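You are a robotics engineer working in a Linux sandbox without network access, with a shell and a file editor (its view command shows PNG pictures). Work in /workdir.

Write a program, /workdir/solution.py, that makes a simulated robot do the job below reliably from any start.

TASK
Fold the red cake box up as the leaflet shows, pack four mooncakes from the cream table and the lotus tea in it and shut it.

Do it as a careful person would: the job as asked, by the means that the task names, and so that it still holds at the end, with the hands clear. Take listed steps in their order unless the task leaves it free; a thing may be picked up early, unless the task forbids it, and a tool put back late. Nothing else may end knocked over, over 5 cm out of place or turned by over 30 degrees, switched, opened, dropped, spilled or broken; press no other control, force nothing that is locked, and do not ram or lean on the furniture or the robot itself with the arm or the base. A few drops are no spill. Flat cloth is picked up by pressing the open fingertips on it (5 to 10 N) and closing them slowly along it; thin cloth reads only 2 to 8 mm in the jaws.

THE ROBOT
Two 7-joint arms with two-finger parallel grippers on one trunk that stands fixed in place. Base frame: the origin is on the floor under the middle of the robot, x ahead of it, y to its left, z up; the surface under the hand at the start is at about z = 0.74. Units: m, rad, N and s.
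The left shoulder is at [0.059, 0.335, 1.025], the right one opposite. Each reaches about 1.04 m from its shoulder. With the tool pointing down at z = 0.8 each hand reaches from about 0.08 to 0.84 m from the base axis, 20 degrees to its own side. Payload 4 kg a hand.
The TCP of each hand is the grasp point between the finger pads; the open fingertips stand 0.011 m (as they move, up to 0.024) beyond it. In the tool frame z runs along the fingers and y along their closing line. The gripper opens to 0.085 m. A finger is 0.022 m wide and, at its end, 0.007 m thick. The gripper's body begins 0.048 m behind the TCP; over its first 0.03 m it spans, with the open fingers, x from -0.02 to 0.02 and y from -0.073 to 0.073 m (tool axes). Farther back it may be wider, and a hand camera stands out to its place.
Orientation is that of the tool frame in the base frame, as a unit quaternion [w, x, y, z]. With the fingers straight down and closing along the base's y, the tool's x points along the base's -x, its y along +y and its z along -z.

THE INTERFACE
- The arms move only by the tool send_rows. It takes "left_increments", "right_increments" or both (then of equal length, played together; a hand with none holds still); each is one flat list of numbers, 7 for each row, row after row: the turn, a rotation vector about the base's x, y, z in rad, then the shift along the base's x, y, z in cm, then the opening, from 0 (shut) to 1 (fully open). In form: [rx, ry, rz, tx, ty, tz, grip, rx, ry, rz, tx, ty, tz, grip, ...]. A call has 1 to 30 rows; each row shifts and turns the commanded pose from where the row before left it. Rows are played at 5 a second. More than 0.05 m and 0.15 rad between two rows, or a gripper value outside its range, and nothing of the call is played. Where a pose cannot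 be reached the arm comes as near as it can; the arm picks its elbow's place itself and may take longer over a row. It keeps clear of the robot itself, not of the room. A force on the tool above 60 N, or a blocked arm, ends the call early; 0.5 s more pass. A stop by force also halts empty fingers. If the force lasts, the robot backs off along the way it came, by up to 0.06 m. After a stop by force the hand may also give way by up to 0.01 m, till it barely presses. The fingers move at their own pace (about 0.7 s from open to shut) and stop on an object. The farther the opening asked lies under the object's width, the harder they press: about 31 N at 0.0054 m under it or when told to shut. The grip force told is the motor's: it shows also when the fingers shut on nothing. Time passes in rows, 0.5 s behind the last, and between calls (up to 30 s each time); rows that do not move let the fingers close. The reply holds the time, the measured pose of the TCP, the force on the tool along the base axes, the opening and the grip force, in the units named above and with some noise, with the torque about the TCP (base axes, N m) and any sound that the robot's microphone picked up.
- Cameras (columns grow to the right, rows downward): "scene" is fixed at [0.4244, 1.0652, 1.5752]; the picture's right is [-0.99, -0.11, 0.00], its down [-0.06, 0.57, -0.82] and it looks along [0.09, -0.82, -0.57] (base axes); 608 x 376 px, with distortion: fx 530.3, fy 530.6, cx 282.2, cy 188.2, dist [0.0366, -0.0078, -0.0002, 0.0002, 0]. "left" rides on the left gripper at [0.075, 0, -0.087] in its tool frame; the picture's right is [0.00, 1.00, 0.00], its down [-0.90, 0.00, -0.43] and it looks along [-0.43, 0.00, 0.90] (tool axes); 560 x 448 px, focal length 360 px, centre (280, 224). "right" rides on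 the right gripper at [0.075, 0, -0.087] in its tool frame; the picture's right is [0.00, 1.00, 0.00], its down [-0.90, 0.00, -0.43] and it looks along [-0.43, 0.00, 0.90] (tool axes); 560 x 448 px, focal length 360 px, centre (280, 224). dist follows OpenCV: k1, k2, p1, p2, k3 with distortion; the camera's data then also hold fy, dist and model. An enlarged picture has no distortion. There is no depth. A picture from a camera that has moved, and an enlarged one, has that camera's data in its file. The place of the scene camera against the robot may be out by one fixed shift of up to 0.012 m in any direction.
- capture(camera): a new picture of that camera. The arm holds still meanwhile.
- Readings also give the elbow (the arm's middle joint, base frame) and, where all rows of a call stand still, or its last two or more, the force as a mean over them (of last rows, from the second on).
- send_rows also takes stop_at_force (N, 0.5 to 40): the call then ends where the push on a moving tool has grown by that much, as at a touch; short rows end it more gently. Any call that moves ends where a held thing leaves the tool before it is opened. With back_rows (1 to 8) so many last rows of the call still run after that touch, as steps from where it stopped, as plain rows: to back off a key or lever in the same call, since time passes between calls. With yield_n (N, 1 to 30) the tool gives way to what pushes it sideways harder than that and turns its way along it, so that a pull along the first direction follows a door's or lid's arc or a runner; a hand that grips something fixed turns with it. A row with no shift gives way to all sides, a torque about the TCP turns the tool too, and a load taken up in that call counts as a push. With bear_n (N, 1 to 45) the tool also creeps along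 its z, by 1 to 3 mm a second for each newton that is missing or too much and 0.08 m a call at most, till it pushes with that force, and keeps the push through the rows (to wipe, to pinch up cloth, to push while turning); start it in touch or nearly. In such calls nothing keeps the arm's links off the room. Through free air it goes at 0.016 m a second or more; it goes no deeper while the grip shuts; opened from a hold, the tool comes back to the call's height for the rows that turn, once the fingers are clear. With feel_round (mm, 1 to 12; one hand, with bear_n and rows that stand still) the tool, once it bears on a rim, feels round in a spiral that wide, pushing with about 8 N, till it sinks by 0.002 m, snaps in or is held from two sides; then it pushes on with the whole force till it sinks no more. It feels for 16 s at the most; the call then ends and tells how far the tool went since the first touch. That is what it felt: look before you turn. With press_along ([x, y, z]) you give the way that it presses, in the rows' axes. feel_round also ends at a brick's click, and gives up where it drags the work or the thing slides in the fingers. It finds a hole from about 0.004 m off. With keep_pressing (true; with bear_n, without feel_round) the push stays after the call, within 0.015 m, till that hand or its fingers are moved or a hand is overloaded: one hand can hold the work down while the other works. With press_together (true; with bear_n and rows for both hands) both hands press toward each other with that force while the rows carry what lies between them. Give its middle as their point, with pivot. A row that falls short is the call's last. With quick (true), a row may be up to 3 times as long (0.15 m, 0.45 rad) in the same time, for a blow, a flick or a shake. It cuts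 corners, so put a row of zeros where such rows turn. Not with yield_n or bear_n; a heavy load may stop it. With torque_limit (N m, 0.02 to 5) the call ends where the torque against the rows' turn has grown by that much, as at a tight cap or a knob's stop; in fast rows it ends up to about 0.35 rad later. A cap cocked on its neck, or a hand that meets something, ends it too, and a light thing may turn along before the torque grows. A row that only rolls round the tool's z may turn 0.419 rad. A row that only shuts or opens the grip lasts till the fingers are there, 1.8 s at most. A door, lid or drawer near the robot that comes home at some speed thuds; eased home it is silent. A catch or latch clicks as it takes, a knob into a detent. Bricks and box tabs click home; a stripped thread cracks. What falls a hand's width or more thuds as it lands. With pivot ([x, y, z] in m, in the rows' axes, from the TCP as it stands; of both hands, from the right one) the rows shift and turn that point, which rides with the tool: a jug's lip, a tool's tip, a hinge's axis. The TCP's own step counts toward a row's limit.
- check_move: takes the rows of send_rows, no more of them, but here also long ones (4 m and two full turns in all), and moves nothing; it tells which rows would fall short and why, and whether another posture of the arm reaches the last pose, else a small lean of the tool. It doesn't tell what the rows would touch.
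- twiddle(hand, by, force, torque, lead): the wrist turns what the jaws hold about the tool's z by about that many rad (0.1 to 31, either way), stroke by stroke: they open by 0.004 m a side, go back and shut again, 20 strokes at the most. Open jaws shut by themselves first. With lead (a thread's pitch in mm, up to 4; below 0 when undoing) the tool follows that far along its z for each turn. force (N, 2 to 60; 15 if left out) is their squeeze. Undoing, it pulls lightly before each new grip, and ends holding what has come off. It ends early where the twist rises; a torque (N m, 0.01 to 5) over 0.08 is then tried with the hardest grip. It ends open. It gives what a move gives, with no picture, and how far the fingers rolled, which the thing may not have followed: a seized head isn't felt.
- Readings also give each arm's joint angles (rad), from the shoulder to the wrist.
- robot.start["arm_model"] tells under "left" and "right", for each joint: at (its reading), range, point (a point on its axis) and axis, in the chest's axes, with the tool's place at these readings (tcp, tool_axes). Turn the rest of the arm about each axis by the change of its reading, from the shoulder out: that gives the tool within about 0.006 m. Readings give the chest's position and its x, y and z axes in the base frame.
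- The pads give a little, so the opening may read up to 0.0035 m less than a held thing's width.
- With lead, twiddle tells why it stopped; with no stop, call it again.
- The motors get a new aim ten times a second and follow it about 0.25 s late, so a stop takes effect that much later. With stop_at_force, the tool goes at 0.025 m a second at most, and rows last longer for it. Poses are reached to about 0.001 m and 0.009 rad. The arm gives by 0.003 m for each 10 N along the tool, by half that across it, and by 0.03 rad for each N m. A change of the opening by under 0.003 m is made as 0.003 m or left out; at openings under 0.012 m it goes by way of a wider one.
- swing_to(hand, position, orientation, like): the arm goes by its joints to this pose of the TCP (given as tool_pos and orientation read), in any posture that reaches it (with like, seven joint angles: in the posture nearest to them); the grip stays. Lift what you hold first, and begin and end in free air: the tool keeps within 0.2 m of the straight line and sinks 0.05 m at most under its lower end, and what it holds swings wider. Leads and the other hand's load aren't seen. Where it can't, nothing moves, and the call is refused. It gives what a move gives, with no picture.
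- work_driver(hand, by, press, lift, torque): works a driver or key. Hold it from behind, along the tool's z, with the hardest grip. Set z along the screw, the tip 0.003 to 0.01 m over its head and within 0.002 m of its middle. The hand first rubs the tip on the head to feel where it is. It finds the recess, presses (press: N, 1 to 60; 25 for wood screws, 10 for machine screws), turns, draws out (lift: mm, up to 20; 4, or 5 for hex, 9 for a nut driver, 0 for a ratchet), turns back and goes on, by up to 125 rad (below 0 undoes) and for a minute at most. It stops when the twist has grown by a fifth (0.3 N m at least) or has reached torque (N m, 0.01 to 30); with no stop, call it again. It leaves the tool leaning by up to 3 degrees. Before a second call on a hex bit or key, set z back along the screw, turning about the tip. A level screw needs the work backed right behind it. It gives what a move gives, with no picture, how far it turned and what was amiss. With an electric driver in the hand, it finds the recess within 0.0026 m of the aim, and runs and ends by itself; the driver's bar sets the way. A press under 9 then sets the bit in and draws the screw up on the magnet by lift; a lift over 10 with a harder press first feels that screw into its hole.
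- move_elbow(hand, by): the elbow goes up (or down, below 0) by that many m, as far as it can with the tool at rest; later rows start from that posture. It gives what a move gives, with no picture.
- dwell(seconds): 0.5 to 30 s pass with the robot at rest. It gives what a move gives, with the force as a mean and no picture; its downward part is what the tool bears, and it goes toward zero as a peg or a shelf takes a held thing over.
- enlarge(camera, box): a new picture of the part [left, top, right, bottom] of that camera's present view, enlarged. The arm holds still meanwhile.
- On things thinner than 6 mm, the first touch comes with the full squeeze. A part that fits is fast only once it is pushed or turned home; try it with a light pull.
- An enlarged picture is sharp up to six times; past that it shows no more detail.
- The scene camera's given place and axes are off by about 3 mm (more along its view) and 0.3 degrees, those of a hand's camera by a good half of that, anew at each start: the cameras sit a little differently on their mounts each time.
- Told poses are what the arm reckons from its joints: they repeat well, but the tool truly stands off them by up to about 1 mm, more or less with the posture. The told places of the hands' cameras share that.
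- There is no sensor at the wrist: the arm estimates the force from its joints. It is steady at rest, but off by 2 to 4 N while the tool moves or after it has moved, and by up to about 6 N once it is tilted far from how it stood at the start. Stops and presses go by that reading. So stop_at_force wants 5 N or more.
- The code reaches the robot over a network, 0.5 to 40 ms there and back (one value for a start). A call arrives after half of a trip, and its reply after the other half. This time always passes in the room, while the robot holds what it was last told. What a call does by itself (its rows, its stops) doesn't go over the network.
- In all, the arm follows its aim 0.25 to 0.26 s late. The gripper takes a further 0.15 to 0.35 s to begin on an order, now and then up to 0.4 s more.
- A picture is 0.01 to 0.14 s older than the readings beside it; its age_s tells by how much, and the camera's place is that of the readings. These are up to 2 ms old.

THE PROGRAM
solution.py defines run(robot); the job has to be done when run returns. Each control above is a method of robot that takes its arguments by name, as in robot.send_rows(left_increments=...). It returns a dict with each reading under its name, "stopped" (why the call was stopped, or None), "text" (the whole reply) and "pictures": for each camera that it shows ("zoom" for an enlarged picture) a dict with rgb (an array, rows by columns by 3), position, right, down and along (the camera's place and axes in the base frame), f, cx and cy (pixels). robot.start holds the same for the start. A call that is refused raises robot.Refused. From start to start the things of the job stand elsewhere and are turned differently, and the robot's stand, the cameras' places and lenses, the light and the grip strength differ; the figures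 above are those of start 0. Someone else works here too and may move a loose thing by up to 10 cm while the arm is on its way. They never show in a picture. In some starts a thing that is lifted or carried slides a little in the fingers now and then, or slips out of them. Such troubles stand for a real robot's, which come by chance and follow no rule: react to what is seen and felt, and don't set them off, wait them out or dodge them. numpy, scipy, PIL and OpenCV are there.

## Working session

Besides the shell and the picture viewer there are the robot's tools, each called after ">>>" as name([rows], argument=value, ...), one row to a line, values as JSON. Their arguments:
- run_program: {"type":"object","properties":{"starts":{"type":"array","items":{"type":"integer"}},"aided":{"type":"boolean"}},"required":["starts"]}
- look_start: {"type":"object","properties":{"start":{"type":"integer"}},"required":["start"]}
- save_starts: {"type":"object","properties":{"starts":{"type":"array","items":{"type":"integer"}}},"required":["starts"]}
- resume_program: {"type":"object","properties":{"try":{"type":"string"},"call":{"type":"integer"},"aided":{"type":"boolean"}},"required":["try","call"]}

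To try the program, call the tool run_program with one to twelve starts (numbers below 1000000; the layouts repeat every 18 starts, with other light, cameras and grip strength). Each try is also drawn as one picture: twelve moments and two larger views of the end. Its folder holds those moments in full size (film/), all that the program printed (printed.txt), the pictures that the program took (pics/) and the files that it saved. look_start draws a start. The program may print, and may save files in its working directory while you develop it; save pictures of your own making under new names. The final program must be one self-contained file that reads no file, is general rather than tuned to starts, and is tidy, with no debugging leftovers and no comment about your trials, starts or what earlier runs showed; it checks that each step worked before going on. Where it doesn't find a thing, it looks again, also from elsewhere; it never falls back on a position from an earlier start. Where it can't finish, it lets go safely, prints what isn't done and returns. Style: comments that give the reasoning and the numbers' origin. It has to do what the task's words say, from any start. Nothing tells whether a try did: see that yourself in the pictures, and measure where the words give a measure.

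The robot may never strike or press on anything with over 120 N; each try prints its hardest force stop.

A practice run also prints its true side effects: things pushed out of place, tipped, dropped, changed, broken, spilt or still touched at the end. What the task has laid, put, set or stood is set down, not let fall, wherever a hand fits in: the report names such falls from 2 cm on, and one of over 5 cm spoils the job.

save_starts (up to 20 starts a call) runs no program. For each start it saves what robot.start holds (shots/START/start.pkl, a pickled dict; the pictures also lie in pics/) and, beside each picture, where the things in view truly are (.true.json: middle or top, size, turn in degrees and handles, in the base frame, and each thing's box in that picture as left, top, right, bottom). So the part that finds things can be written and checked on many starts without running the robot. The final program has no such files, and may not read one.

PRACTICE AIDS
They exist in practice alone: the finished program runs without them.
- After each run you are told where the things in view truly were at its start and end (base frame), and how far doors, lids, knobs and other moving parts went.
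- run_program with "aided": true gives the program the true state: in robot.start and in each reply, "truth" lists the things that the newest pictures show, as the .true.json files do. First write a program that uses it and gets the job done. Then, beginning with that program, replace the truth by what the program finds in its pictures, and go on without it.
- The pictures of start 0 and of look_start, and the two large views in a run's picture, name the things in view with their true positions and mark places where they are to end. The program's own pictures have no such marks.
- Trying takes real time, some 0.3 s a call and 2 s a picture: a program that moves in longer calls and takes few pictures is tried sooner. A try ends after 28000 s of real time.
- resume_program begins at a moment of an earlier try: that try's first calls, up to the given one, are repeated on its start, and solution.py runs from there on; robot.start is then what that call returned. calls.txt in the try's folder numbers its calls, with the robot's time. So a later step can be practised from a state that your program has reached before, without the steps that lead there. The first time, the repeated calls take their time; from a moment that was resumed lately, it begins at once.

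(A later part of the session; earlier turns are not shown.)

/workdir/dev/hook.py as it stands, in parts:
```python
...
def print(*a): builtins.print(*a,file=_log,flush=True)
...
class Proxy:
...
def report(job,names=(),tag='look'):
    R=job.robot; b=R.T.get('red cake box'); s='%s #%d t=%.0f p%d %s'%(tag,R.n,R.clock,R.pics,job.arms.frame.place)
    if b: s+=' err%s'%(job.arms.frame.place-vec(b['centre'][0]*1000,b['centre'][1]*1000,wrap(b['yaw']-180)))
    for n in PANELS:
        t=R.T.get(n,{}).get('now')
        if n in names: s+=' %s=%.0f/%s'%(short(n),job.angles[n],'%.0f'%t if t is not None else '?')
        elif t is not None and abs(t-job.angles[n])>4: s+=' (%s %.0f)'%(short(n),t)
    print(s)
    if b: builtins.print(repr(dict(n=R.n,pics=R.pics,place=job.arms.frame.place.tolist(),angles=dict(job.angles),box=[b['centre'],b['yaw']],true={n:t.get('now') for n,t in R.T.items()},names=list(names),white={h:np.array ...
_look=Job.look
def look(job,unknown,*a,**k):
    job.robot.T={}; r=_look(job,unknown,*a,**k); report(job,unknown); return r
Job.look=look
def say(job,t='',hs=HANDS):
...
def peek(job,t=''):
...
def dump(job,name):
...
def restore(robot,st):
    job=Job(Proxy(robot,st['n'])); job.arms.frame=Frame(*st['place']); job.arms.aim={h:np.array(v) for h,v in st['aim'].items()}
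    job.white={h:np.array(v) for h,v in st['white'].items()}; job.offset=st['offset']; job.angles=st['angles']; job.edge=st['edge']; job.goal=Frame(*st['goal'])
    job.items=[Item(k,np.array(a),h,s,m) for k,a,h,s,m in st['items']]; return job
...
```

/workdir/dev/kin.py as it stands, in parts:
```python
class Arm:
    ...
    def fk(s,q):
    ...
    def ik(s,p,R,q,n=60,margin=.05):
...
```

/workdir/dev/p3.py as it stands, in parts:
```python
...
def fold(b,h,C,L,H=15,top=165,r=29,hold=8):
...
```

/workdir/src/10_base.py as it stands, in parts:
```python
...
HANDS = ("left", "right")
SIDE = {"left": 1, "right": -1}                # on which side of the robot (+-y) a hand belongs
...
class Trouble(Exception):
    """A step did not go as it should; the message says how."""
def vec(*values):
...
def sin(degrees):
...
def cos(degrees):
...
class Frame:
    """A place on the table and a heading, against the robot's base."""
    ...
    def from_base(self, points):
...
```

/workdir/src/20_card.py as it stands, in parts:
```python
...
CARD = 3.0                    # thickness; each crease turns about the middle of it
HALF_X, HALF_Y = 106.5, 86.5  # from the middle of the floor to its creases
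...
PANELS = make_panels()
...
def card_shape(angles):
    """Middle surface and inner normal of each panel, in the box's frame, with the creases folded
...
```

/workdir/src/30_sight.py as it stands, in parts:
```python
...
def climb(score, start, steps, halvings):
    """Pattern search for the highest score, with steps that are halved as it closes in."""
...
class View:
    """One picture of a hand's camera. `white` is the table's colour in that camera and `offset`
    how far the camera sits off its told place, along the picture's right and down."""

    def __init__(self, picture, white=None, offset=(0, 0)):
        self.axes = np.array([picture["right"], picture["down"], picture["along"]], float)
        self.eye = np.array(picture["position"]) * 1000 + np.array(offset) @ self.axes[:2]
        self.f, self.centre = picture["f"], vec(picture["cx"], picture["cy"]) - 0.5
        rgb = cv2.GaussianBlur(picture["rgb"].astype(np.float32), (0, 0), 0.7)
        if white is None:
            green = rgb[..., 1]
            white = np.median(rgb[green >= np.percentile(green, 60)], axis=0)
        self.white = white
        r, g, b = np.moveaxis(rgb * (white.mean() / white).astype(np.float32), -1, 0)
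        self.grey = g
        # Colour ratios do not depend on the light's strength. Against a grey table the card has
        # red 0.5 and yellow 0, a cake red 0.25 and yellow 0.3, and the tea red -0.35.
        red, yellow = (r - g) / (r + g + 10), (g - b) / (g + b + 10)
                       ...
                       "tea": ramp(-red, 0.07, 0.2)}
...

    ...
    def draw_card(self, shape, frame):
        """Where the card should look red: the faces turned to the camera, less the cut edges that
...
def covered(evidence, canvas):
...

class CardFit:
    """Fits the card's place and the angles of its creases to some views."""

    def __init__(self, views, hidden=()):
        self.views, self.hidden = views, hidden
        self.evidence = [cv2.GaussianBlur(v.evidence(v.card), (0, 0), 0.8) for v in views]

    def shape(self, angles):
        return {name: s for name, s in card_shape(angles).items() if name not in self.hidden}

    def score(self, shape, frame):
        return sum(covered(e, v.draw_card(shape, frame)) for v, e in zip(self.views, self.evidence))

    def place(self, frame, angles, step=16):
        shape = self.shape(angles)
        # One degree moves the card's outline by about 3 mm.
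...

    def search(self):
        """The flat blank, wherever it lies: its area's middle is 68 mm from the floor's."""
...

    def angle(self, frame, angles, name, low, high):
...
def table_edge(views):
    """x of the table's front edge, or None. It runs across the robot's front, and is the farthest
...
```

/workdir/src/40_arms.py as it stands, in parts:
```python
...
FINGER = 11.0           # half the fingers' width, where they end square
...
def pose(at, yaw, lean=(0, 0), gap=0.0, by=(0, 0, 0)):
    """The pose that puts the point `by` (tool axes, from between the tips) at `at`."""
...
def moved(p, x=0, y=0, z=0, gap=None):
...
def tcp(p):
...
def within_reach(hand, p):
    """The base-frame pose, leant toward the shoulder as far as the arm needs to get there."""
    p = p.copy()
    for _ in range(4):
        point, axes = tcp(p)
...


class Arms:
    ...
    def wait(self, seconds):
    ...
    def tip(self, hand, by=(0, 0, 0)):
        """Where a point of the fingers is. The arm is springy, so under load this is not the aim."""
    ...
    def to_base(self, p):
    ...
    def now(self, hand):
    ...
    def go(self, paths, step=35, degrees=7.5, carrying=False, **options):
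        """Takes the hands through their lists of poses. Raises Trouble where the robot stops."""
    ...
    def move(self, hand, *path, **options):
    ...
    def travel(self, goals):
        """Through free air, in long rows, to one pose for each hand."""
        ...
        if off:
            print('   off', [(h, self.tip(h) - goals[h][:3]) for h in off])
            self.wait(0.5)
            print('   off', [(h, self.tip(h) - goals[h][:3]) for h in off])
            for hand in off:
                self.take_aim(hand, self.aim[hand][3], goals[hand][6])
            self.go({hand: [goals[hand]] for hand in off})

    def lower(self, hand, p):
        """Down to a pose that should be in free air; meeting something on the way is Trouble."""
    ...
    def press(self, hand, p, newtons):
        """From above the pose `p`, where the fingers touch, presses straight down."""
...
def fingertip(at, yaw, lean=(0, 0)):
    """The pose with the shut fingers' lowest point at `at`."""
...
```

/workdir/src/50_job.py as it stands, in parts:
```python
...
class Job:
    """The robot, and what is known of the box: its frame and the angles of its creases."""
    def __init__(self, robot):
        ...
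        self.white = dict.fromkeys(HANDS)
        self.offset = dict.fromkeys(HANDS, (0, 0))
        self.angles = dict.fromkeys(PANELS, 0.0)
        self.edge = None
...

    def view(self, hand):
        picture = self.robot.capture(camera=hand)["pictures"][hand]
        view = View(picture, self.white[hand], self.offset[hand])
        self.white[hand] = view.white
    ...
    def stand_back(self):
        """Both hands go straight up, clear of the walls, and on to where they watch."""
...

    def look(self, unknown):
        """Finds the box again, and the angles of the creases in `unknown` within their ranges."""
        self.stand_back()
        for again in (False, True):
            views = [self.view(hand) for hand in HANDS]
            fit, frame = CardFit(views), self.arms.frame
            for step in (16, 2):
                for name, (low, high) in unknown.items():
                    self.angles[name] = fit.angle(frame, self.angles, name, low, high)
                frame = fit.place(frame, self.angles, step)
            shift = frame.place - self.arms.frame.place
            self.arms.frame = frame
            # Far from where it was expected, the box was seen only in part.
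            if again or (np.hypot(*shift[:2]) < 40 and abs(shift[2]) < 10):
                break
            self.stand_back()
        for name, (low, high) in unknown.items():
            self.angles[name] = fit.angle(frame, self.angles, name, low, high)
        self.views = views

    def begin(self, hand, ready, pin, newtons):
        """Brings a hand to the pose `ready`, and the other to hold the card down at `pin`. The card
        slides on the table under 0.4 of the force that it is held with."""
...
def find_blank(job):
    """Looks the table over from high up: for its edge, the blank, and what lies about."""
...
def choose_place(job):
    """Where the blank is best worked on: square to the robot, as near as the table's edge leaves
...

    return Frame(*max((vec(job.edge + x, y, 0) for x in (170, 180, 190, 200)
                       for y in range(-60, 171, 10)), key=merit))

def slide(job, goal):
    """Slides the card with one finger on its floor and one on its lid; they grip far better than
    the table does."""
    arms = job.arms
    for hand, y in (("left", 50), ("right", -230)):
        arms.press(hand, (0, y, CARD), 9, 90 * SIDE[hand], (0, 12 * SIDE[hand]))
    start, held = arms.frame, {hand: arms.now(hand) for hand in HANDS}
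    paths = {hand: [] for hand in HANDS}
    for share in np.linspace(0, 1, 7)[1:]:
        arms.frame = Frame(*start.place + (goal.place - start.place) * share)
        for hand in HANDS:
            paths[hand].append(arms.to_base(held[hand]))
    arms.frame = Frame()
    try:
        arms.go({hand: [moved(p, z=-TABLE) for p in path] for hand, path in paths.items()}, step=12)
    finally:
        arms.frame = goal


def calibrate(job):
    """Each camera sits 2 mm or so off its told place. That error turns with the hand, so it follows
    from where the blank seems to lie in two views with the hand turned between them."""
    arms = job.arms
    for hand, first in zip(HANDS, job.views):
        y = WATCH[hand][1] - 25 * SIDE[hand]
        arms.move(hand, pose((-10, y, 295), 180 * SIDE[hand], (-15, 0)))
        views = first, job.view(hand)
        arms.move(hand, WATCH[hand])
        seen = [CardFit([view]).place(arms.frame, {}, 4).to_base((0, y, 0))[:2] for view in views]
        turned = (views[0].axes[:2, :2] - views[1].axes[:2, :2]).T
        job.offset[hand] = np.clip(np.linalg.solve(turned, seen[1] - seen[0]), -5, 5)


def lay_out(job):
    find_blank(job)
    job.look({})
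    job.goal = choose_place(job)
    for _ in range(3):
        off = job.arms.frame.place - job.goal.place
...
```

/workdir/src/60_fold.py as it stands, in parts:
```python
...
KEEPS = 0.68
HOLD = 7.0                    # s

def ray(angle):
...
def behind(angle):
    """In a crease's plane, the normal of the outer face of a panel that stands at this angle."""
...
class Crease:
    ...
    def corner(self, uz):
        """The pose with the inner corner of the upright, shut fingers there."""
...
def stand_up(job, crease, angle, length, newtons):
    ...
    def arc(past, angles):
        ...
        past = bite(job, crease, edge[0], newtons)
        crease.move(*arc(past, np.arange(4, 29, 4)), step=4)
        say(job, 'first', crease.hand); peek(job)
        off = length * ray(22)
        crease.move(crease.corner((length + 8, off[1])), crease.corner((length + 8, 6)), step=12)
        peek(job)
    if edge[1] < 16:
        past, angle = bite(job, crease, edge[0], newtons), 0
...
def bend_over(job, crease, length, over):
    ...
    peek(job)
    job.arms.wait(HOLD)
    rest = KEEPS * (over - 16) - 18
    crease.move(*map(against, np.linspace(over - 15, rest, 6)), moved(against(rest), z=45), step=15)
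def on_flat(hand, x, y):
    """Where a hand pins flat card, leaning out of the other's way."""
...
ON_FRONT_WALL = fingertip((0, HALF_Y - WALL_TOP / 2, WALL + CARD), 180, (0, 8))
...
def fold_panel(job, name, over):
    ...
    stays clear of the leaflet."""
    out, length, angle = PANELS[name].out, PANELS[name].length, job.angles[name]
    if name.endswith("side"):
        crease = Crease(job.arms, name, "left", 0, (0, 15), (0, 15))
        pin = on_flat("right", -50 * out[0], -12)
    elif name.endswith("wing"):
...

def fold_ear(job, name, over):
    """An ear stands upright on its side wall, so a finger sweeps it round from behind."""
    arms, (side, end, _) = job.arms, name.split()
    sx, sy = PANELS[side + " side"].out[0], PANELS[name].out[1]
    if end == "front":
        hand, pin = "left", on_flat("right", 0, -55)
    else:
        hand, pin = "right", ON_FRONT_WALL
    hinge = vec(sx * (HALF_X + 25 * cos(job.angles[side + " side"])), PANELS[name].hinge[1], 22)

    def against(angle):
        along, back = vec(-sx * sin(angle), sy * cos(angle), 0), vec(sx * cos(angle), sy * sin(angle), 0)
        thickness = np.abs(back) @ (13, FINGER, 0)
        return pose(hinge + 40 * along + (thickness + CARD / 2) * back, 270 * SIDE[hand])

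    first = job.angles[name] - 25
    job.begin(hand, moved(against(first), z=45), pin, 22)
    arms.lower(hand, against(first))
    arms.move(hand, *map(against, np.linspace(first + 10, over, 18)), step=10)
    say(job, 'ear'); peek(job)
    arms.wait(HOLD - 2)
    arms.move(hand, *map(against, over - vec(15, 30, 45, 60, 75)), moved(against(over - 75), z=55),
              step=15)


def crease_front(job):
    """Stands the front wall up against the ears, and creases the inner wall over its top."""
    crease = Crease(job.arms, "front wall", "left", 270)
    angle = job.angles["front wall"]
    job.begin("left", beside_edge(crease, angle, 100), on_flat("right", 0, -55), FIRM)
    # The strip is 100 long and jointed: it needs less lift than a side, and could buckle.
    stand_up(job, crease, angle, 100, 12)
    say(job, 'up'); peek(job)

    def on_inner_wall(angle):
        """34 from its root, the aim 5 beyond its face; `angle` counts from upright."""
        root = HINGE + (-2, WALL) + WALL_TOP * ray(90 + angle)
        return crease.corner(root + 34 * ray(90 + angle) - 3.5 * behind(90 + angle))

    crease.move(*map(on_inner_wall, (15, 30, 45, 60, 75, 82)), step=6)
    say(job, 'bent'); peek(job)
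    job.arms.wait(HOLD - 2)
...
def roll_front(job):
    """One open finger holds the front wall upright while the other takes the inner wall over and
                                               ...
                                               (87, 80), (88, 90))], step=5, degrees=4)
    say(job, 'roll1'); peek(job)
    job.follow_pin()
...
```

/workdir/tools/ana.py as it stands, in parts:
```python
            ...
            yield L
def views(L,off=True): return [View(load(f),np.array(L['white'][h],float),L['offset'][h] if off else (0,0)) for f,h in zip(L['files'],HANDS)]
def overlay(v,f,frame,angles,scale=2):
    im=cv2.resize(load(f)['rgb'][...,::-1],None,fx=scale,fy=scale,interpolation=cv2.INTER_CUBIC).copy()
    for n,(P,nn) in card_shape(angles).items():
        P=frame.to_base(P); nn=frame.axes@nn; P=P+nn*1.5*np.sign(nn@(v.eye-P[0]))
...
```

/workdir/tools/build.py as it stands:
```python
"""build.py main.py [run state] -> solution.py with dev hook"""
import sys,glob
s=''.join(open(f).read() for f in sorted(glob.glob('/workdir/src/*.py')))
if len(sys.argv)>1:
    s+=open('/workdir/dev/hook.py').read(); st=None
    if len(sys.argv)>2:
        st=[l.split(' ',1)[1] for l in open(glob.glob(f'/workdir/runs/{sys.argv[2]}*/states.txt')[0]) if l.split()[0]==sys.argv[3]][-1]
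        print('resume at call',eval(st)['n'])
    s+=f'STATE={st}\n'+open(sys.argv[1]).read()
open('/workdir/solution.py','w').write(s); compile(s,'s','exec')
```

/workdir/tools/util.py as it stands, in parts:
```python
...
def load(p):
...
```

View /workdir/view/a.png

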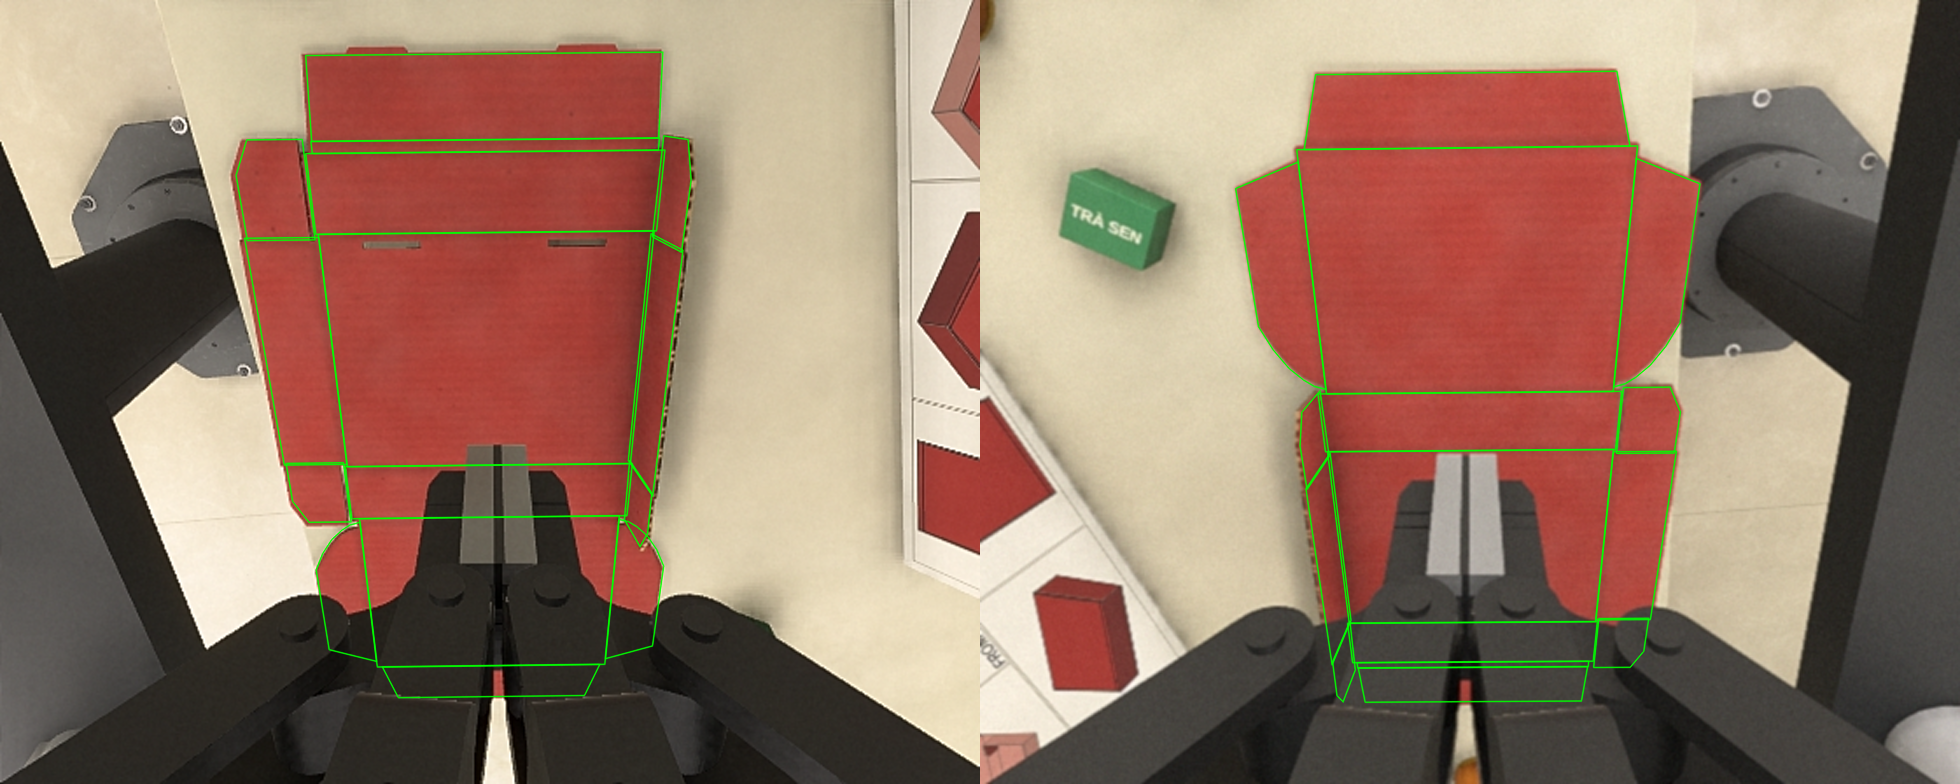

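```bash
cd /workdir; python3 - <<'E'
p='src/30_sight.py'; s=open(p).read()
s=s.replace('''    """One picture of a hand's camera. `white` is the table's colour in that camera and `offset`
    how far the camera sits off its told place, along the picture's right and down."""

    def __init__(self, picture, white=None, offset=(0, 0)):''','''    """One picture of a hand's camera. `white` is the table's colour in that camera."""

    def __init__(self, picture, white=None):''').replace(''' * 1000 + np.array(offset) @ self.axes[:2]''',' * 1000')
s=s.replace('''    def search(self):''','''    def align(self, frame, angles):
        """Each camera sits 2 mm or so off its told place, which would read as 2 degrees on a wall.
        So the views are shifted to agree on the mean of where they see the card."""
        shape = self.shape(angles)
        shifts = [climb(lambda d: covered(e, v.draw_card(shape, Frame(*frame.place + np.r_[d, 0]))),
                        (0, 0), (2, 2), 3)[0] for v, e in zip(self.views, self.evidence)]
        mean = np.mean(shifts, axis=0)
        for view, shift in zip(self.views, shifts):
            view.eye[:2] -= np.clip(shift - mean, -5, 5)
        return self.place(Frame(*frame.place + np.r_[mean, 0]), angles, 1)

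    def search(self):''')
s=s.replace('''class CardFit:
    """Fits the card's place and the angles of its creases to some views."""

    def __init__(self, views, hidden=()):
        self.views, self.hidden = views, hidden
''','''class CardFit:
    """Fits the card's place and the angles of its creases to some views."""

    def __init__(self, views):
        self.views = views
''').replace('''    def shape(self, angles):
        return {name: s for name, s in card_shape(angles).items() if name not in self.hidden}

''','').replace('self.shape(','card_shape(')
open(p,'w').write(s)

p='src/40_arms.py'; s=open(p).read()
s=s.replace('''    """The base-frame pose, leant toward the shoulder as far as the arm needs to get there."""
    p = p.copy()
''','''    """The base-frame pose, with a yaw that the last joint allows, and leant toward the shoulder as
    far as the arm needs to get there."""
    p = p.copy()
    p[3] = SIDE[hand] * np.clip(SIDE[hand] * p[3], -20, 283)
''')
s=s.replace('''> 1.5]
        if off:
            print('   off', [(h, self.tip(h) - goals[h][:3]) for h in off])
            self.wait(0.5)
''','''> 2.5]
        if off:
''')
open(p,'w').write(s)

p='src/50_job.py'; s=open(p).read()
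s=s.replace('''        self.offset = dict.fromkeys(HANDS, (0, 0))
''','').replace(', self.offset[hand])',')')
a=s.index('    def look('); b=s.index('    def begin(')
s=s[:a]+'''    def look(self, unknown):
        """Finds the box again, and the angles of the creases in `unknown` within their ranges."""
        def fit_angles():
            for name, (low, high) in unknown.items():
                self.angles[name] = fit.angle(frame, self.angles, name, low, high)

        for _ in range(2):
            self.stand_back()
            self.views = [self.view(hand) for hand in HANDS]
            fit, frame = CardFit(self.views), self.arms.frame
            for step in (16, 2):
                fit_angles()
                frame = fit.place(frame, self.angles, step)
            for _ in range(2):
                frame = fit.align(frame, self.angles)
                fit_angles()
            shift, self.arms.frame = frame.place - self.arms.frame.place, frame
            # Far from where it was expected, the box was seen only in part.
            if np.hypot(*shift[:2]) < 40 and abs(shift[2]) < 10:
                break

'''+s[b:]
s=s.replace('for x in (170, 180, 190, 200)','for x in (180, 190, 200)')
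a=s.index('def slide(')
s=s[:a]+'''def slide(job, goal):
    """Slides the card with one finger on its floor and one on its lid; they grip better than the
    table does."""
    arms, start = job.arms, job.arms.frame
    spots = {hand: fingertip((0, y, CARD), 270 * SIDE[hand], (0, 8 * SIDE[hand]))
             for hand, y in (("left", 45), ("right", -230))}
    arms.travel({hand: moved(p, z=30) for hand, p in spots.items()})
    for hand in HANDS:
        arms.press(hand, spots[hand], 15)
    held = {hand: arms.now(hand) for hand in HANDS}
    for share in (1 / 3, 2 / 3, 1):
        arms.frame = Frame(*start.place + (goal.place - start.place) * share)
        aims = {}
        for hand, p in held.items():
            # The card lags some 8 mm behind the aim.
            way = p[:3] - goal.from_base(start.to_base(p[:3]))
            aims[hand] = [moved(p, *way * 8 / max(np.linalg.norm(way), 8))]
        arms.go(aims, step=14)
    say(job, 'slid')


def put_in_place(job):
    for _ in range(3):
        x, y, heading = job.arms.frame.place - job.goal.place
        if -7 < x < 12 and abs(y) < 12 and abs(heading) < 4:
            break
        slide(job, job.goal)
        job.look({})


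def lay_out(job):
    find_blank(job)
    job.look({})
    job.goal = choose_place(job)
    put_in_place(job)


'''
open(p,'w').write(s)

p='src/60_fold.py'; s=open(p).read()
s=s.replace('HOLD = 7.0','HOLD = 5.0').replace('HOLD - 2','HOLD')
s=s.replace('''        crease.move(*arc(past, np.arange(4, 29, 4)), step=4)
        say(job, 'first', crease.hand); peek(job)
        off = length * ray(22)
        crease.move(crease.corner((length + 8, off[1])), crease.corner((length + 8, 6)), step=12)
        peek(job)
''','''        crease.move(*arc(past, np.arange(4, 25, 4)), step=4)
        say(job, 'first', crease.hand)
        crease.move(crease.corner((length + 8, length * sin(20))), crease.corner((length + 8, 6)),
                    step=12)
''').replace('''    peek(job)
    job.arms.wait(HOLD)
    rest''','''    job.arms.wait(HOLD)
    rest''')
s=s.replace('''    out, length, angle = PANELS[name].out, PANELS[name].length, job.angles[name]
    if name.endswith("side"):
''','''    out, length, angle = PANELS[name].out, PANELS[name].length, job.angles[name]
    if name.endswith("side"):
        length += 1.5
''')
a=s.index('def fold_ear('); b=s.index('def crease_front')
s=s[:a]+'''def fold_ear(job, name, over):
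    """An ear stands upright on its side wall, so a finger sweeps it round from behind."""
    arms, (side, end, _) = job.arms, name.split()
    sx, sy = PANELS[side + " side"].out[0], PANELS[name].out[1]
    hand, pin = ("left", on_flat("right", 0, -55)) if end == "front" else ("right", ON_FRONT_WALL)
    hinge = vec(sx * (HALF_X + 25 * cos(job.angles[side + " side"])), PANELS[name].hinge[1], 22)

    def against(angle):
        along = vec(-sx * sin(angle), sy * cos(angle), 0)
        back = vec(sx * cos(angle), sy * sin(angle), 0)
        thickness = np.abs(back) @ (13, FINGER, 0)
        return pose(hinge + 40 * along + (thickness + CARD / 2) * back, 270 * SIDE[hand])

    # Bending the side over may have splayed its ears by some 30 degrees.
    ready = moved(against(-50), z=40)
    if job.pinned:
        arms.travel({hand: ready})
    else:
        job.begin(hand, ready, pin, 22)
    arms.lower(hand, against(-50))
    arms.move(hand, *map(against, np.linspace(-35, over, 17)), step=11)
    say(job, 'ear')
    arms.wait(HOLD)
    arms.move(hand, *map(against, over - vec(15, 30, 45, 60, 75)), moved(against(over - 75), z=50),
              step=17)


def bend(job, names, fold, over, wanted, also):
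    """Folds these panels by `fold`, looks, and tries again with those that fall short of the
    angle `wanted` by more than 5 degrees. `also` names what else may have moved."""
    over, todo = dict.fromkeys(names, over), names
    for _ in range(4):
        try:
            for name in todo:
                fold(job, name, over[name])
        except Trouble as trouble:
            print(f"Trouble with the {name}: {trouble}")
        job.look({**dict.fromkeys(names, (-5, 125)), **also})
        todo = [name for name in names if job.angles[name] < wanted - 5]
        if not todo:
            return
        for name in todo:
            if job.angles[name] > wanted - 25:
                over[name] = min(over[name] + (wanted - job.angles[name]) / KEEPS, 172)
    raise Trouble(f"the {todo[0]} does not stay up")


def fold_sides(job):
    for side in ("near", "far"):
        ears = {f"{side} {end} ear": (-45, 10) for end in ("front", "back")}
        bend(job, [side + " side"], fold_panel, 143, 83, ears)


def fold_ears(job, end):
    bend(job, [f"{side} {end} ear" for side in ("near", "far")], fold_ear, 158, 90,
         {"near side": (60, 100), "far side": (60, 100)})


'''+s[b:]
s=s.replace("say(job, 'up'); peek(job)","say(job, 'up')").replace("say(job, 'bent'); peek(job)","say(job, 'bent')").replace("say(job, 'roll1'); peek(job)","say(job, 'roll1')")
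open(p,'w').write(s)

p='dev/hook.py'; s=open(p).read()
s=s.replace(",offset={h:np.array(job.offset[h]).tolist() for h in HANDS}","").replace(" job.offset=st['offset'];","")
s=s.replace("    job.robot.T={}; r=_look(job,unknown,*a,**k); report(job,unknown); return r","    job.robot.T={}; r=_look(job,unknown,*a,**k); report(job,unknown); return r")
open(p,'w').write(s)
p='tools/ana.py'; s=open(p).read()
s=s.replace(",L['offset'][h] if off else (0,0))",")"); open(p,'w').write(s)
E
cat > dev/m1.py <<'E'
def run(robot):
    job=Job(Proxy(robot))
    try:
        lay_out(job); print('edge',job.edge,table_edge(job.views),'goal',job.goal.place); dump(job,'laid')
        fold_sides(job); dump(job,'sides')
        fold_ears(job,'front'); dump(job,'ears')
        crease_front(job); job.look({'front wall':(0,100),'wall top':(0,100)}); dump(job,'creased')
        if job.angles['front wall']<30: return
        roll_front(job); job.angles.update({'front wall':90,'wall top':90,'inner wall':90}); job.look({'far side':(70,100),'near side':(70,100)}); dump(job,'rolled')
        job.arms.travel({'left':moved(ON_FRONT_WALL,z=30)}); job.arms.press('left',ON_FRONT_WALL,30); say(job,'seat'); job.look({}); print('clicks',job.arms.clicks); dump(job,'seated')
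    except Trouble as e:
        print('TROUBLE',e); say(job); peek(job)
E
cat > tools/log.sh <<'E'
#!/bin/bash
# usage: log.sh [width] [grep -v pattern] [grep pattern]   (all starts of the newest try)
n=$(ls /workdir/runs | tail -1 | cut -d_ -f1); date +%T
for d in /workdir/runs/${n}_*; do echo "#### $(basename $d)"; grep -Ev "${2:-zzzz}" $d/log.txt | grep -E "${3:-.}" | cut -c1-${1:-170}; tail -3 $d/printed.txt 2>/dev/null | cut -c1-250; done
E
python3 tools/build.py dev/m1.py
```

```text
(no output)
```

>>> run_program(starts=[4,7], aided=true)

```text
start 4: the program ran to its end; ended at 281 s after 163 calls; force stops 0; side effects: none; picture: runs/047_start4/film.png
truly, at the start (base frame, m): red cake box middle [0.594, 0.08, 0.741], turned 148.0 degrees; mooncake middle [0.439, 0.343, 0.753], turned -73.0 degrees; red cake box inside top [0.594, 0.079, 0.743], turned 148.0 degrees; mooncake middle [0.855, -0.206, 0.753], turned -147.0 degrees; mooncake middle [0.713, -0.195, 0.753], turned 132.0 degrees; mooncake middle [0.71, 0.326, 0.753], turned -102.0 degrees; lotus tea middle [0.822, -0.33, 0.754], turned 105.0 degrees; red cake box right front ear middle [0.545, 0.245, 0.741], turned to -0.0 degrees (shut 90.0, open 0.0); red cake box right side middle [0.484, 0.15, 0.741], turned to 0.0 degrees (shut 90.0, open 0.0); red cake box front wall middle [0.654, 0.174, 0.741], turned to -0.0 degrees (shut 90.0, open 0.0); red cake box wall top middle [0.669, 0.197, 0.741], turned to -0.0 degrees (shut 90.0, open 0.0); red cake box right back ear middle [0.425, 0.057, 0.741], turned to 0.0 degrees (shut 90.0, open 0.0); red cake box inner wall middle [0.683, 0.22, 0.741], turned to -0.0 degrees (shut 90.0, open 0.0); red cake box back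 wall middle [0.535, -0.013, 0.741], turned to -0.0 degrees (shut 90.0, open 0.0); red cake box right lid wing middle [0.375, -0.04, 0.741], turned to 0.0 degrees (shut 90.0, open 0.0); red cake box left front ear middle [0.765, 0.105, 0.741], turned to -0.0 degrees (shut 90.0, open 0.0)
truly, at the end (base frame, m): red cake box middle [0.556, 0.121, 0.742], turned 179.0 degrees; mooncake middle [0.439, 0.343, 0.753], turned -73.0 degrees; red cake box inside top [0.556, 0.12, 0.743], turned 179.0 degrees; mooncake middle [0.855, -0.206, 0.753], turned -147.0 degrees; mooncake middle [0.713, -0.195, 0.753], turned 132.0 degrees; mooncake middle [0.71, 0.326, 0.753], turned -102.0 degrees; lotus tea middle [0.822, -0.33, 0.754], turned 105.0 degrees; red cake box wall top middle [0.557, 0.205, 0.79], turned to 83.5 degrees (shut 90.0, open 0.0); red cake box inner wall middle [0.557, 0.201, 0.767], turned to 95.6 degrees (shut 90.0, open 0.0); red cake box front wall middle [0.557, 0.208, 0.766], turned to 89.4 degrees (shut 90.0, open 0.0); red cake box lid middle [0.553, -0.095, 0.741], turned to 0.0 degrees (shut 90.0, open 0.0); red cake box lid flap middle [0.551, -0.196, 0.742], turned to 0.0 degrees (shut 90.0, open 0.0); red cake box left side middle [0.663, 0.12, 0.766], turned to 88.9 degrees (shut 90.0, open 0.0); red cake box right side middle [0.449, 0.123, 0.766], turned to 88.9 degrees (shut 90.0, open 0.0); red cake box left lid wing middle [0.673, -0.1, 0.742], turned to 0.1 degrees (shut 90.0, open 0.0); red cake box right lid wing middle [0.432, -0.096, 0.742], turned to 0.1 degrees (shut 90.0, open 0.0)
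truly, parts that move: red cake box right front ear turns from 90 (shut) to 0 (open) degrees: -0 at the start, -18.9 to 151.5 on the way, 89.6 at the end; red cake box right side turns from 90 (shut) to 0 (open) degrees: 0 at the start, 0 to 142.9 on the way, 88.9 at the end; red cake box front wall turns from 90 (shut) to 0 (open) degrees: -0 at the start, -0 to 93.9 on the way, 89.4 at the end; red cake box wall top turns from 90 (shut) to 0 (open) degrees: -0 at the start, -0 to 96.3 on the way, 83.5 at the end; red cake box right back ear turns from 90 (shut) to 0 (open) degrees: 0 at the start, -18.8 to 0 on the way, -5.7 at the end; red cake box inner wall turns from 90 (shut) to 0 (open) degrees: -0 at the start, -0 to 108.7 on the way, 95.6 at the end; red cake box back wall turns from 90 (shut) to 0 (open) degrees: -0 at the start, -0 to -0 on the way, -0 at the end; red cake box right lid wing turns from 90 (shut) to 0 (open) degrees: 0 at the start, 0 to 0.1 on the way, 0.1 at the end

start 7: the program ran to its end; ended at 125 s after 91 calls; force stops 0; side effects: none; picture: runs/047_start7/film.png
truly, at the start (base frame, m): red cake box middle [0.641, 0.13, 0.741], turned 166.0 degrees; mooncake middle [0.576, 0.423, 0.753], turned -102.0 degrees; red cake box inside top [0.641, 0.129, 0.743], turned 166.0 degrees; mooncake middle [0.79, -0.306, 0.753], turned -158.0 degrees; mooncake middle [0.719, 0.397, 0.753], turned -74.0 degrees; mooncake middle [0.614, -0.274, 0.753], turned -67.0 degrees; lotus tea middle [0.804, -0.154, 0.754], turned 165.0 degrees; red cake box right front ear middle [0.541, 0.271, 0.741], turned to -0.0 degrees (shut 90.0, open 0.0); red cake box right side middle [0.514, 0.161, 0.741], turned to 0.0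 degrees (shut 90.0, open 0.0); red cake box lid flap middle [0.566, -0.178, 0.741], turned to 0.0 degrees (shut 90.0, open 0.0); red cake box front wall middle [0.668, 0.238, 0.741], turned to -0.0 degrees (shut 90.0, open 0.0); red cake box wall top middle [0.674, 0.264, 0.741], turned to -0.0 degrees (shut 90.0, open 0.0); red cake box right back ear middle [0.488, 0.054, 0.741], turned to 0.0 degrees (shut 90.0, open 0.0); red cake box inner wall middle [0.68, 0.291, 0.741], turned to -0.0 degrees (shut 90.0, open 0.0); red cake box lid middle [0.59, -0.08, 0.741], turned to 0.0 degrees (shut 90.0, open 0.0); red cake box right lid wing middle [0.472, -0.054, 0.741], turned to 0.0 degrees (shut 90.0, open 0.0)
truly, at the end (base frame, m): red cake box middle [0.626, 0.146, 0.742], turned 175.0 degrees; mooncake middle [0.576, 0.423, 0.753], turned -102.0 degrees; red cake box inside top [0.626, 0.144, 0.743], turned 175.0 degrees; mooncake middle [0.79, -0.306, 0.753], turned -158.0 degrees; mooncake middle [0.719, 0.397, 0.753], turned -74.0 degrees; mooncake middle [0.614, -0.274, 0.753], turned -67.0 degrees; lotus tea middle [0.804, -0.154, 0.754], turned 165.0 degrees; red cake box front wall middle [0.636, 0.256, 0.742], turned to 0.0 degrees (shut 90.0, open 0.0); red cake box lid middle [0.607, -0.069, 0.741], turned to -0.0 degrees (shut 90.0, open 0.0); red cake box wall top middle [0.638, 0.284, 0.742], turned to -0.0 degrees (shut 90.0, open 0.0); red cake box lid flap middle [0.599, -0.17, 0.742], turned to 0.0 degrees (shut 90.0, open 0.0); red cake box inner wall middle [0.64, 0.311, 0.742], turned to -0.0 degrees (shut 90.0, open 0.0); red cake box right lid wing middle [0.487, -0.062, 0.742], turned to 0.1 degrees (shut 90.0, open 0.0); red cake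 box left lid wing middle [0.727, -0.083, 0.742], turned to 0.1 degrees (shut 90.0, open 0.0); red cake box right front ear middle [0.506, 0.269, 0.742], turned to 0.0 degrees (shut 90.0, open 0.0); red cake box left front ear middle [0.766, 0.247, 0.742], turned to 0.0 degrees (shut 90.0, open 0.0)
truly, parts that move: red cake box right front ear turns from 90 (shut) to 0 (open) degrees: -0 at the start, -0 to -0 on the way, 0 at the end; red cake box right side turns from 90 (shut) to 0 (open) degrees: 0 at the start, 0 to 0 on the way, 0 at the end; red cake box lid flap turns from 90 (shut) to 0 (open) degrees: 0 at the start, 0 to 0 on the way, 0 at the end; red cake box front wall turns from 90 (shut) to 0 (open) degrees: -0 at the start, -0 to -0 on the way, 0 at the end; red cake box wall top turns from 90 (shut) to 0 (open) degrees: -0 at the start, -0 to -0 on the way, -0 at the end; red cake box right back ear turns from 90 (shut) to 0 (open) degrees: 0 at the start, 0 to 0 on the way, 0 at the end; red cake box inner wall turns from 90 (shut) to 0 (open) degrees: -0 at the start, -0 to -0 on the way, -0 at the end; red cake box lid turns from 90 (shut) to 0 (open) degrees: 0 at the start, 0 to 0 on the way, -0 at the end
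```

```bash
cd /workdir; tools/log.sh 190
```

```text
01:39:11
#### 047_start4
look #10 t=24 p6 [594.7  78.5 -32.7] err[ 0.7 -1.5 -0.7]
  slid    #21 l [-2.5 37.1  3.7] F[ 7.7 -1.4 13.1] g0.0/24 r [   6.2 -218.4    3.2] F[-7.2 -0.2 14. ] g0.0/24
look #25 t=41 p8 [566.1 118.9  -8.8] err[-0.9 -0.1  0.2]
  slid    #34 l [-1.9 35.7  4.2] F[5.2 0.4 8.6] g0.0/24 r [   4.5 -217.9    3.3] F[-8.2  0.8 16.8] g0.0/24
look #38 t=54 p10 [563.4 119.9  -3.3] err[ 0.4 -1.1 -0.3]
  slid    #48 l [-0.4 35.5  4.1] F[ 8.1  0.5 11.7] g0.0/24 r [  -0.5 -218.     3.5] F[ 0.4  1.7 13.9] g0.0/24
look #52 t=68 p12 [554.9 120.2  -2. ] err[-0.1 -0.8  0. ]
edge 368.5 369.5 goal [548.5 120.    0. ]
== laid #52 t=68 real 117
   bite [35.9 -0.4] [46.5 -0.6] [15.7  5.9] [50.2 -0.7  6.8] [-1.7 -1.2 36.7]
  first   #61 l [-162.4   16.1   14.9] F[-14.7   1.8  -0.9] g0.0/24
   bite [36.  0.] [47.8 -0.5] [18.8  6.9] [48.7 -0.7  6.7] [-0.2 -0.3 35.7]
   over 143 aim 147 is 141.2 [-27.3  23.9] [-6.1  1.9  7.9] [560.5 120.   -2. ]
   over 143 aim 150 is 143.9 [-28.3  22.5] [-5.9  1.8  8.9] [560.5 120.   -2. ]
   off [('right', array([-1.2,  1.8,  1.5]))]
look #74 t=110 p14 [559.6 120.2  -2.2] err[ 0.6 -0.8 -0.2] ns=82/83 nfe=-8/-6 nbe=-8/?
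   bite [40.2 -2. ] [48.2 -0.2] [13.7  0.6] [-48.6  -1.9   6.8] [-4.4 -1.6 41.8]
  first   #82 l [154.7  16.1  18. ] F[1.8 1.1 0.4] g0.0/18
   bite [37.  -2.6] [47.6  0. ] [15.7  1.7] [-48.8  -1.9   6.8] [-5.4 -1.3 41.7]
   over 143 aim 147 is 137.2 [-25.6  25.7] [4.2 1.  8. ] [558.4 120.9  -2.2]
   over 143 aim 154 is 140.7 [-27.1  24.2] [6.  1.  9.1] [558.3 120.9  -2.2]
   over 143 aim 157 is 142.8 [-27.8  23. ] [ 5.4  1.5 10.6] [558.4 120.9  -2.2]
look #95 t=153 p16 [558.  119.7  -1.9] err[ 0.  -1.3  0.1] fs=82/83 ffe=-6/-6 fbe=-8/?
== sides #95 t=153 real 273
  ear     #101 l [-76.5  52.7  21.8] F[0.7 0.3 1.4] g0.0/18 r [  1.2 -44.7   6.6] F[-3.9  0.2 19.7] g0.0/24
  ear     #106 l [80.4 53.5 21.7] F[-0.   1.1  0.6] g0.0/18 r [  1.6 -44.5   6.6] F[-3.4  0.7 19.4] g0.0/23
look #112 t=194 p18 [559.4 121.3  -1.7] err[ 0.4 -0.7 -0.7] fs=74/75 ffe=88/89 ns=76/77 nfe=88/88
== ears #112 t=194 real 345
   bite [91.6 -1.3] [102.1  -0.2] [12.3  2.8] [  2.3 -45.    6.8] [-2.9 -0.3 43.2]
  first   #122 l [  2.3 187.1  38.5] F[ 0.8 10.7  2.3] g0.0/24
   bite [88.9 -1.6] [99.5 -0.3] [13.6  2.7] [  2.3 -47.5   6.6] [-2.9 -0.7 43.3]
  up      #128 l [ 2.1 91.1 89.5] F[-0.6  3.3  2.3] g0.0/24 r [  2.3 -47.5   6.6] F[-2.7 -0.7 43.3] g0.0/24
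  bent    #129 l [ 2.8 54.8 59.7] F[-4.3  2.4 15.2] g0.0/23 r [  2.4 -47.5   6.6] F[-2.1 -0.5 42.9] g0.0/24
   off [('left', array([ 2.2,  1.5, -0.1]))]
look #136 t=241 p20 [560.9 121.3  -1.5] err[ 0.9  0.3 -0.5] fw=56/52 wt=83/34 (iw 6) (fs 82) (ns 82)
== creased #136 t=241 real 436
  roll1   #144 l [ 0.9 67.1 43.7] F[-0.8  2.   9.7] g47.3/3 r [  1.  -44.2   6.8] F[-1.   1.6 39.8] g0.0/24
  roll2   #145 l [ 1.6 74.1 14.6] F[0.7 0.  4.9] g27.6/1 r [  1.  -44.2   6.8] F[-1.2  1.4 40.1] g0.0/24
  peek  #146 t=262 p21 [560.9 121.3  -1.5] err[ 0.9  0.3 -0.5] (fw 89) (wt 96) (iw 55) (fs 90) (ns 90)
  push-8  #147 l [ 1.5 78.4 11.6] F[0.9 0.5 5.7] g19.7/30 r [  1.  -44.2   6.8] F[-1.   1.4 39.7] g0.0/24
  push-4  #148 l [ 1.7 79.5 11.5] F[-0.  -2.8  5.3] g17.5/23 r [  1.  -44.2   6.8] F[-1.2  1.5 39.8] g0.0/24
  push0   #149 l [ 1.6 83.2 11.6] F[-0.6 -4.7  5.4] g9.1/34 r [  1.  -44.2   6.8] F[-0.9  1.9 39.4] g0.0/24
look #154 t=272 p23 [559.6 119.8  -1.5] err[-0.4 -1.2 -0.5] (wt 73) (iw 106) fs=88/88 ns=88/88
== rolled #154 t=272 real 493
   !! #157 t=277.0 ['heard: click, click']
  seat    #159 l [ 0.4 82.1 50.7] F[ 0.7  1.3 29. ] g0.0/24 r [   1.5 -254.3  294.8] F[ 0.2  0.5 -0.4] g0.0/18
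look #163 t=281 p25 [555.  120.3  -0.8] err[-1.  -0.7  0.2] (wt 84) (iw 96)
clicks 2
== seated #163 t=281 real 509
#### 047_start7
look #9 t=10 p6 [641.3 131.  -13.6] err[0.3 1.  0.4]
  slid    #20 l [-1.8 35.9  3.9] F[ 5.   1.5 12.4] g0.0/21 r [   4.6 -216.8    4.2] F[-4.3 -0.7 15.2] g0.0/20
look #24 t=28 p8 [627.5 140.2  -7.3] err[ 0.5  1.2 -0.3]
  slid    #34 l [-2.3 35.3  4. ] F[ 7.3  1.2 12.4] g0.0/19 r [  -1.2 -218.5    3.9] F[-1.8  4.  12.7] g0.0/20
look #38 t=42 p10 [615.8 139.8  -5. ] err[-0.2  1.8  0. ]
  slid    #48 l [-2.9 34.3  3.8] F[ 6.   1.2 12.1] g0.0/19 r [  -1.2 -217.9    3.9] F[-6.8  0.5 16.8] g0.0/19
look #52 t=56 p12 [614.8 138.8  -4.8] err[-0.2  0.8  0.2]
edge 417.5 221.5 goal [597.5 140.    0. ]
== laid #52 t=56 real 103
   !! #57 t=66.8 ['stopped in row 2 (right hand): the arm was blocked; the commanded pose is now the measured one']
Trouble with the near side: stopped in row 2 (right hand): the arm was blocked; the commanded pose is now the measured one
look #61 t=72 p14 [617.8 141.   -4.7] err[-0.2  1.   0.3] ns=-3/? nfe=-6/0 nbe=-2/?
   !! #67 t=83.5 ['stopped in row 1 (right hand): the arm was blocked; the commanded pose is now the measured one']
Trouble with the near side: stopped in row 1 (right hand): the arm was blocked; the commanded pose is now the measured one
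look #71 t=90 p16 [621.  143.1  -4.7] err[0.  1.1 0.3] ns=-4/? nfe=-2/0 nbe=-1/?
   !! #76 t=100.4 ['stopped in row 2 (right hand): the arm was blocked; the commanded pose is now the measured one']
Trouble with the near side: stopped in row 2 (right hand): the arm was blocked; the commanded pose is now the measured one
look #80 t=106 p18 [622.9 144.8  -4.7] err[-0.1  0.8  0.3] ns=-4/? nfe=-4/0 nbe=-2/?
   !! #86 t=117.4 ['stopped in row 1 (right hand): the arm was blocked; the commanded pose is now the measured one']
Trouble with the near side: stopped in row 1 (right hand): the arm was blocked; the commanded pose is now the measured one
look #90 t=124 p20 [625.9 147.2  -4.7] err[-0.1  1.2  0.3] ns=-7/? nfe=-2/0 nbe=-0/?
TROUBLE the near side does not stay up
          #90 l [ -1.8  92.2 294.9] F[-0.1 -0.9  1.4] g0.0/20 r [  -3.3 -257.7  293.7] F[-1.5  0.7  1.4] g0.0/23
  peek  #91 t=124 p21 [625.9 147.2  -4.7] err[-0.1  1.2  0.3]
```

```bash
cd /workdir; ls src; sed -n 52,61p runs/047_start7/calls.txt; ls runs/047_start7/film | head -20; python3 - <<'E'
import pickle,numpy as np
exec(''.join(open(f).read() for f in ['/workdir/src/10_base.py','/workdir/src/40_arms.py']))
Rot=Rotation
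exec(open('/workdir/dev/kin.py').read())
np.set_printoptions(precision=2,suppress=True)
st=pickle.load(open('/workdir/shots/7/start.pkl','rb')); A=Arm(st,'right')
for x,y,hd in ((615,139,-4.8),(555,120,-2),(598,140,0)):
    q=np.array(st['right_joint angles']); F=Frame(x,y,hd)
    a=np.r_[F.to_base((0,-255,295)),0,0,0,0]; b=np.r_[F.to_base((0,-255,295)),-270+hd,0,0,0]; c=np.r_[F.to_base((50,-2,7)),-270+hd,F.axes[:2,:2]@(0,-25),0]
    for P in [*np.linspace(a,b,20),*np.linspace(b,c,15)]:
        r=A.ik(*tcp(P),q); q=q if r is None else r
    p,R,Pt,W=A.fk(q); tau=[np.cross(W[i],p+R[:,2]*24-Pt[i])[2]*.042 for i in range(7)]
    print(r is not None,q,'torque',np.array(tau))
E
```

```text
10_base.py
20_card.py
30_sight.py
40_arms.py
50_job.py
60_fold.py
52 56.4 s capture
53 61.1 s send_rows
54 62.5 s send_rows
55 64.2 s send_rows
56 65.3 s send_rows
57 66.8 s send_rows
58 67.9 s send_rows
59 72.2 s send_rows
60 72.2 s capture
61 72.2 s capture
00_0s.png
01_16s.png
02_28s.png
03_38s.png
04_50s.png
05_63s.png
06_68s.png
07_82s.png
08_96s.png
09_111s.png
10_124s.png
11_125s.png
True [ 0.47  1.19 -0.08  0.82 -0.36  0.92 -1.95] torque [  0.   -31.44  -5.94 -15.17  -4.38  -2.22  -0.  ]
True [ 0.48  1.06 -0.08  1.14 -0.44  0.76 -1.82] torque [  0.   -28.94  -5.79 -13.77  -3.98  -1.44  -0.  ]
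True [ 0.47  1.19 -0.11  0.83 -0.34  0.94 -1.89] torque [  0.   -30.91  -6.43 -14.72  -4.55  -1.86  -0.  ]
```

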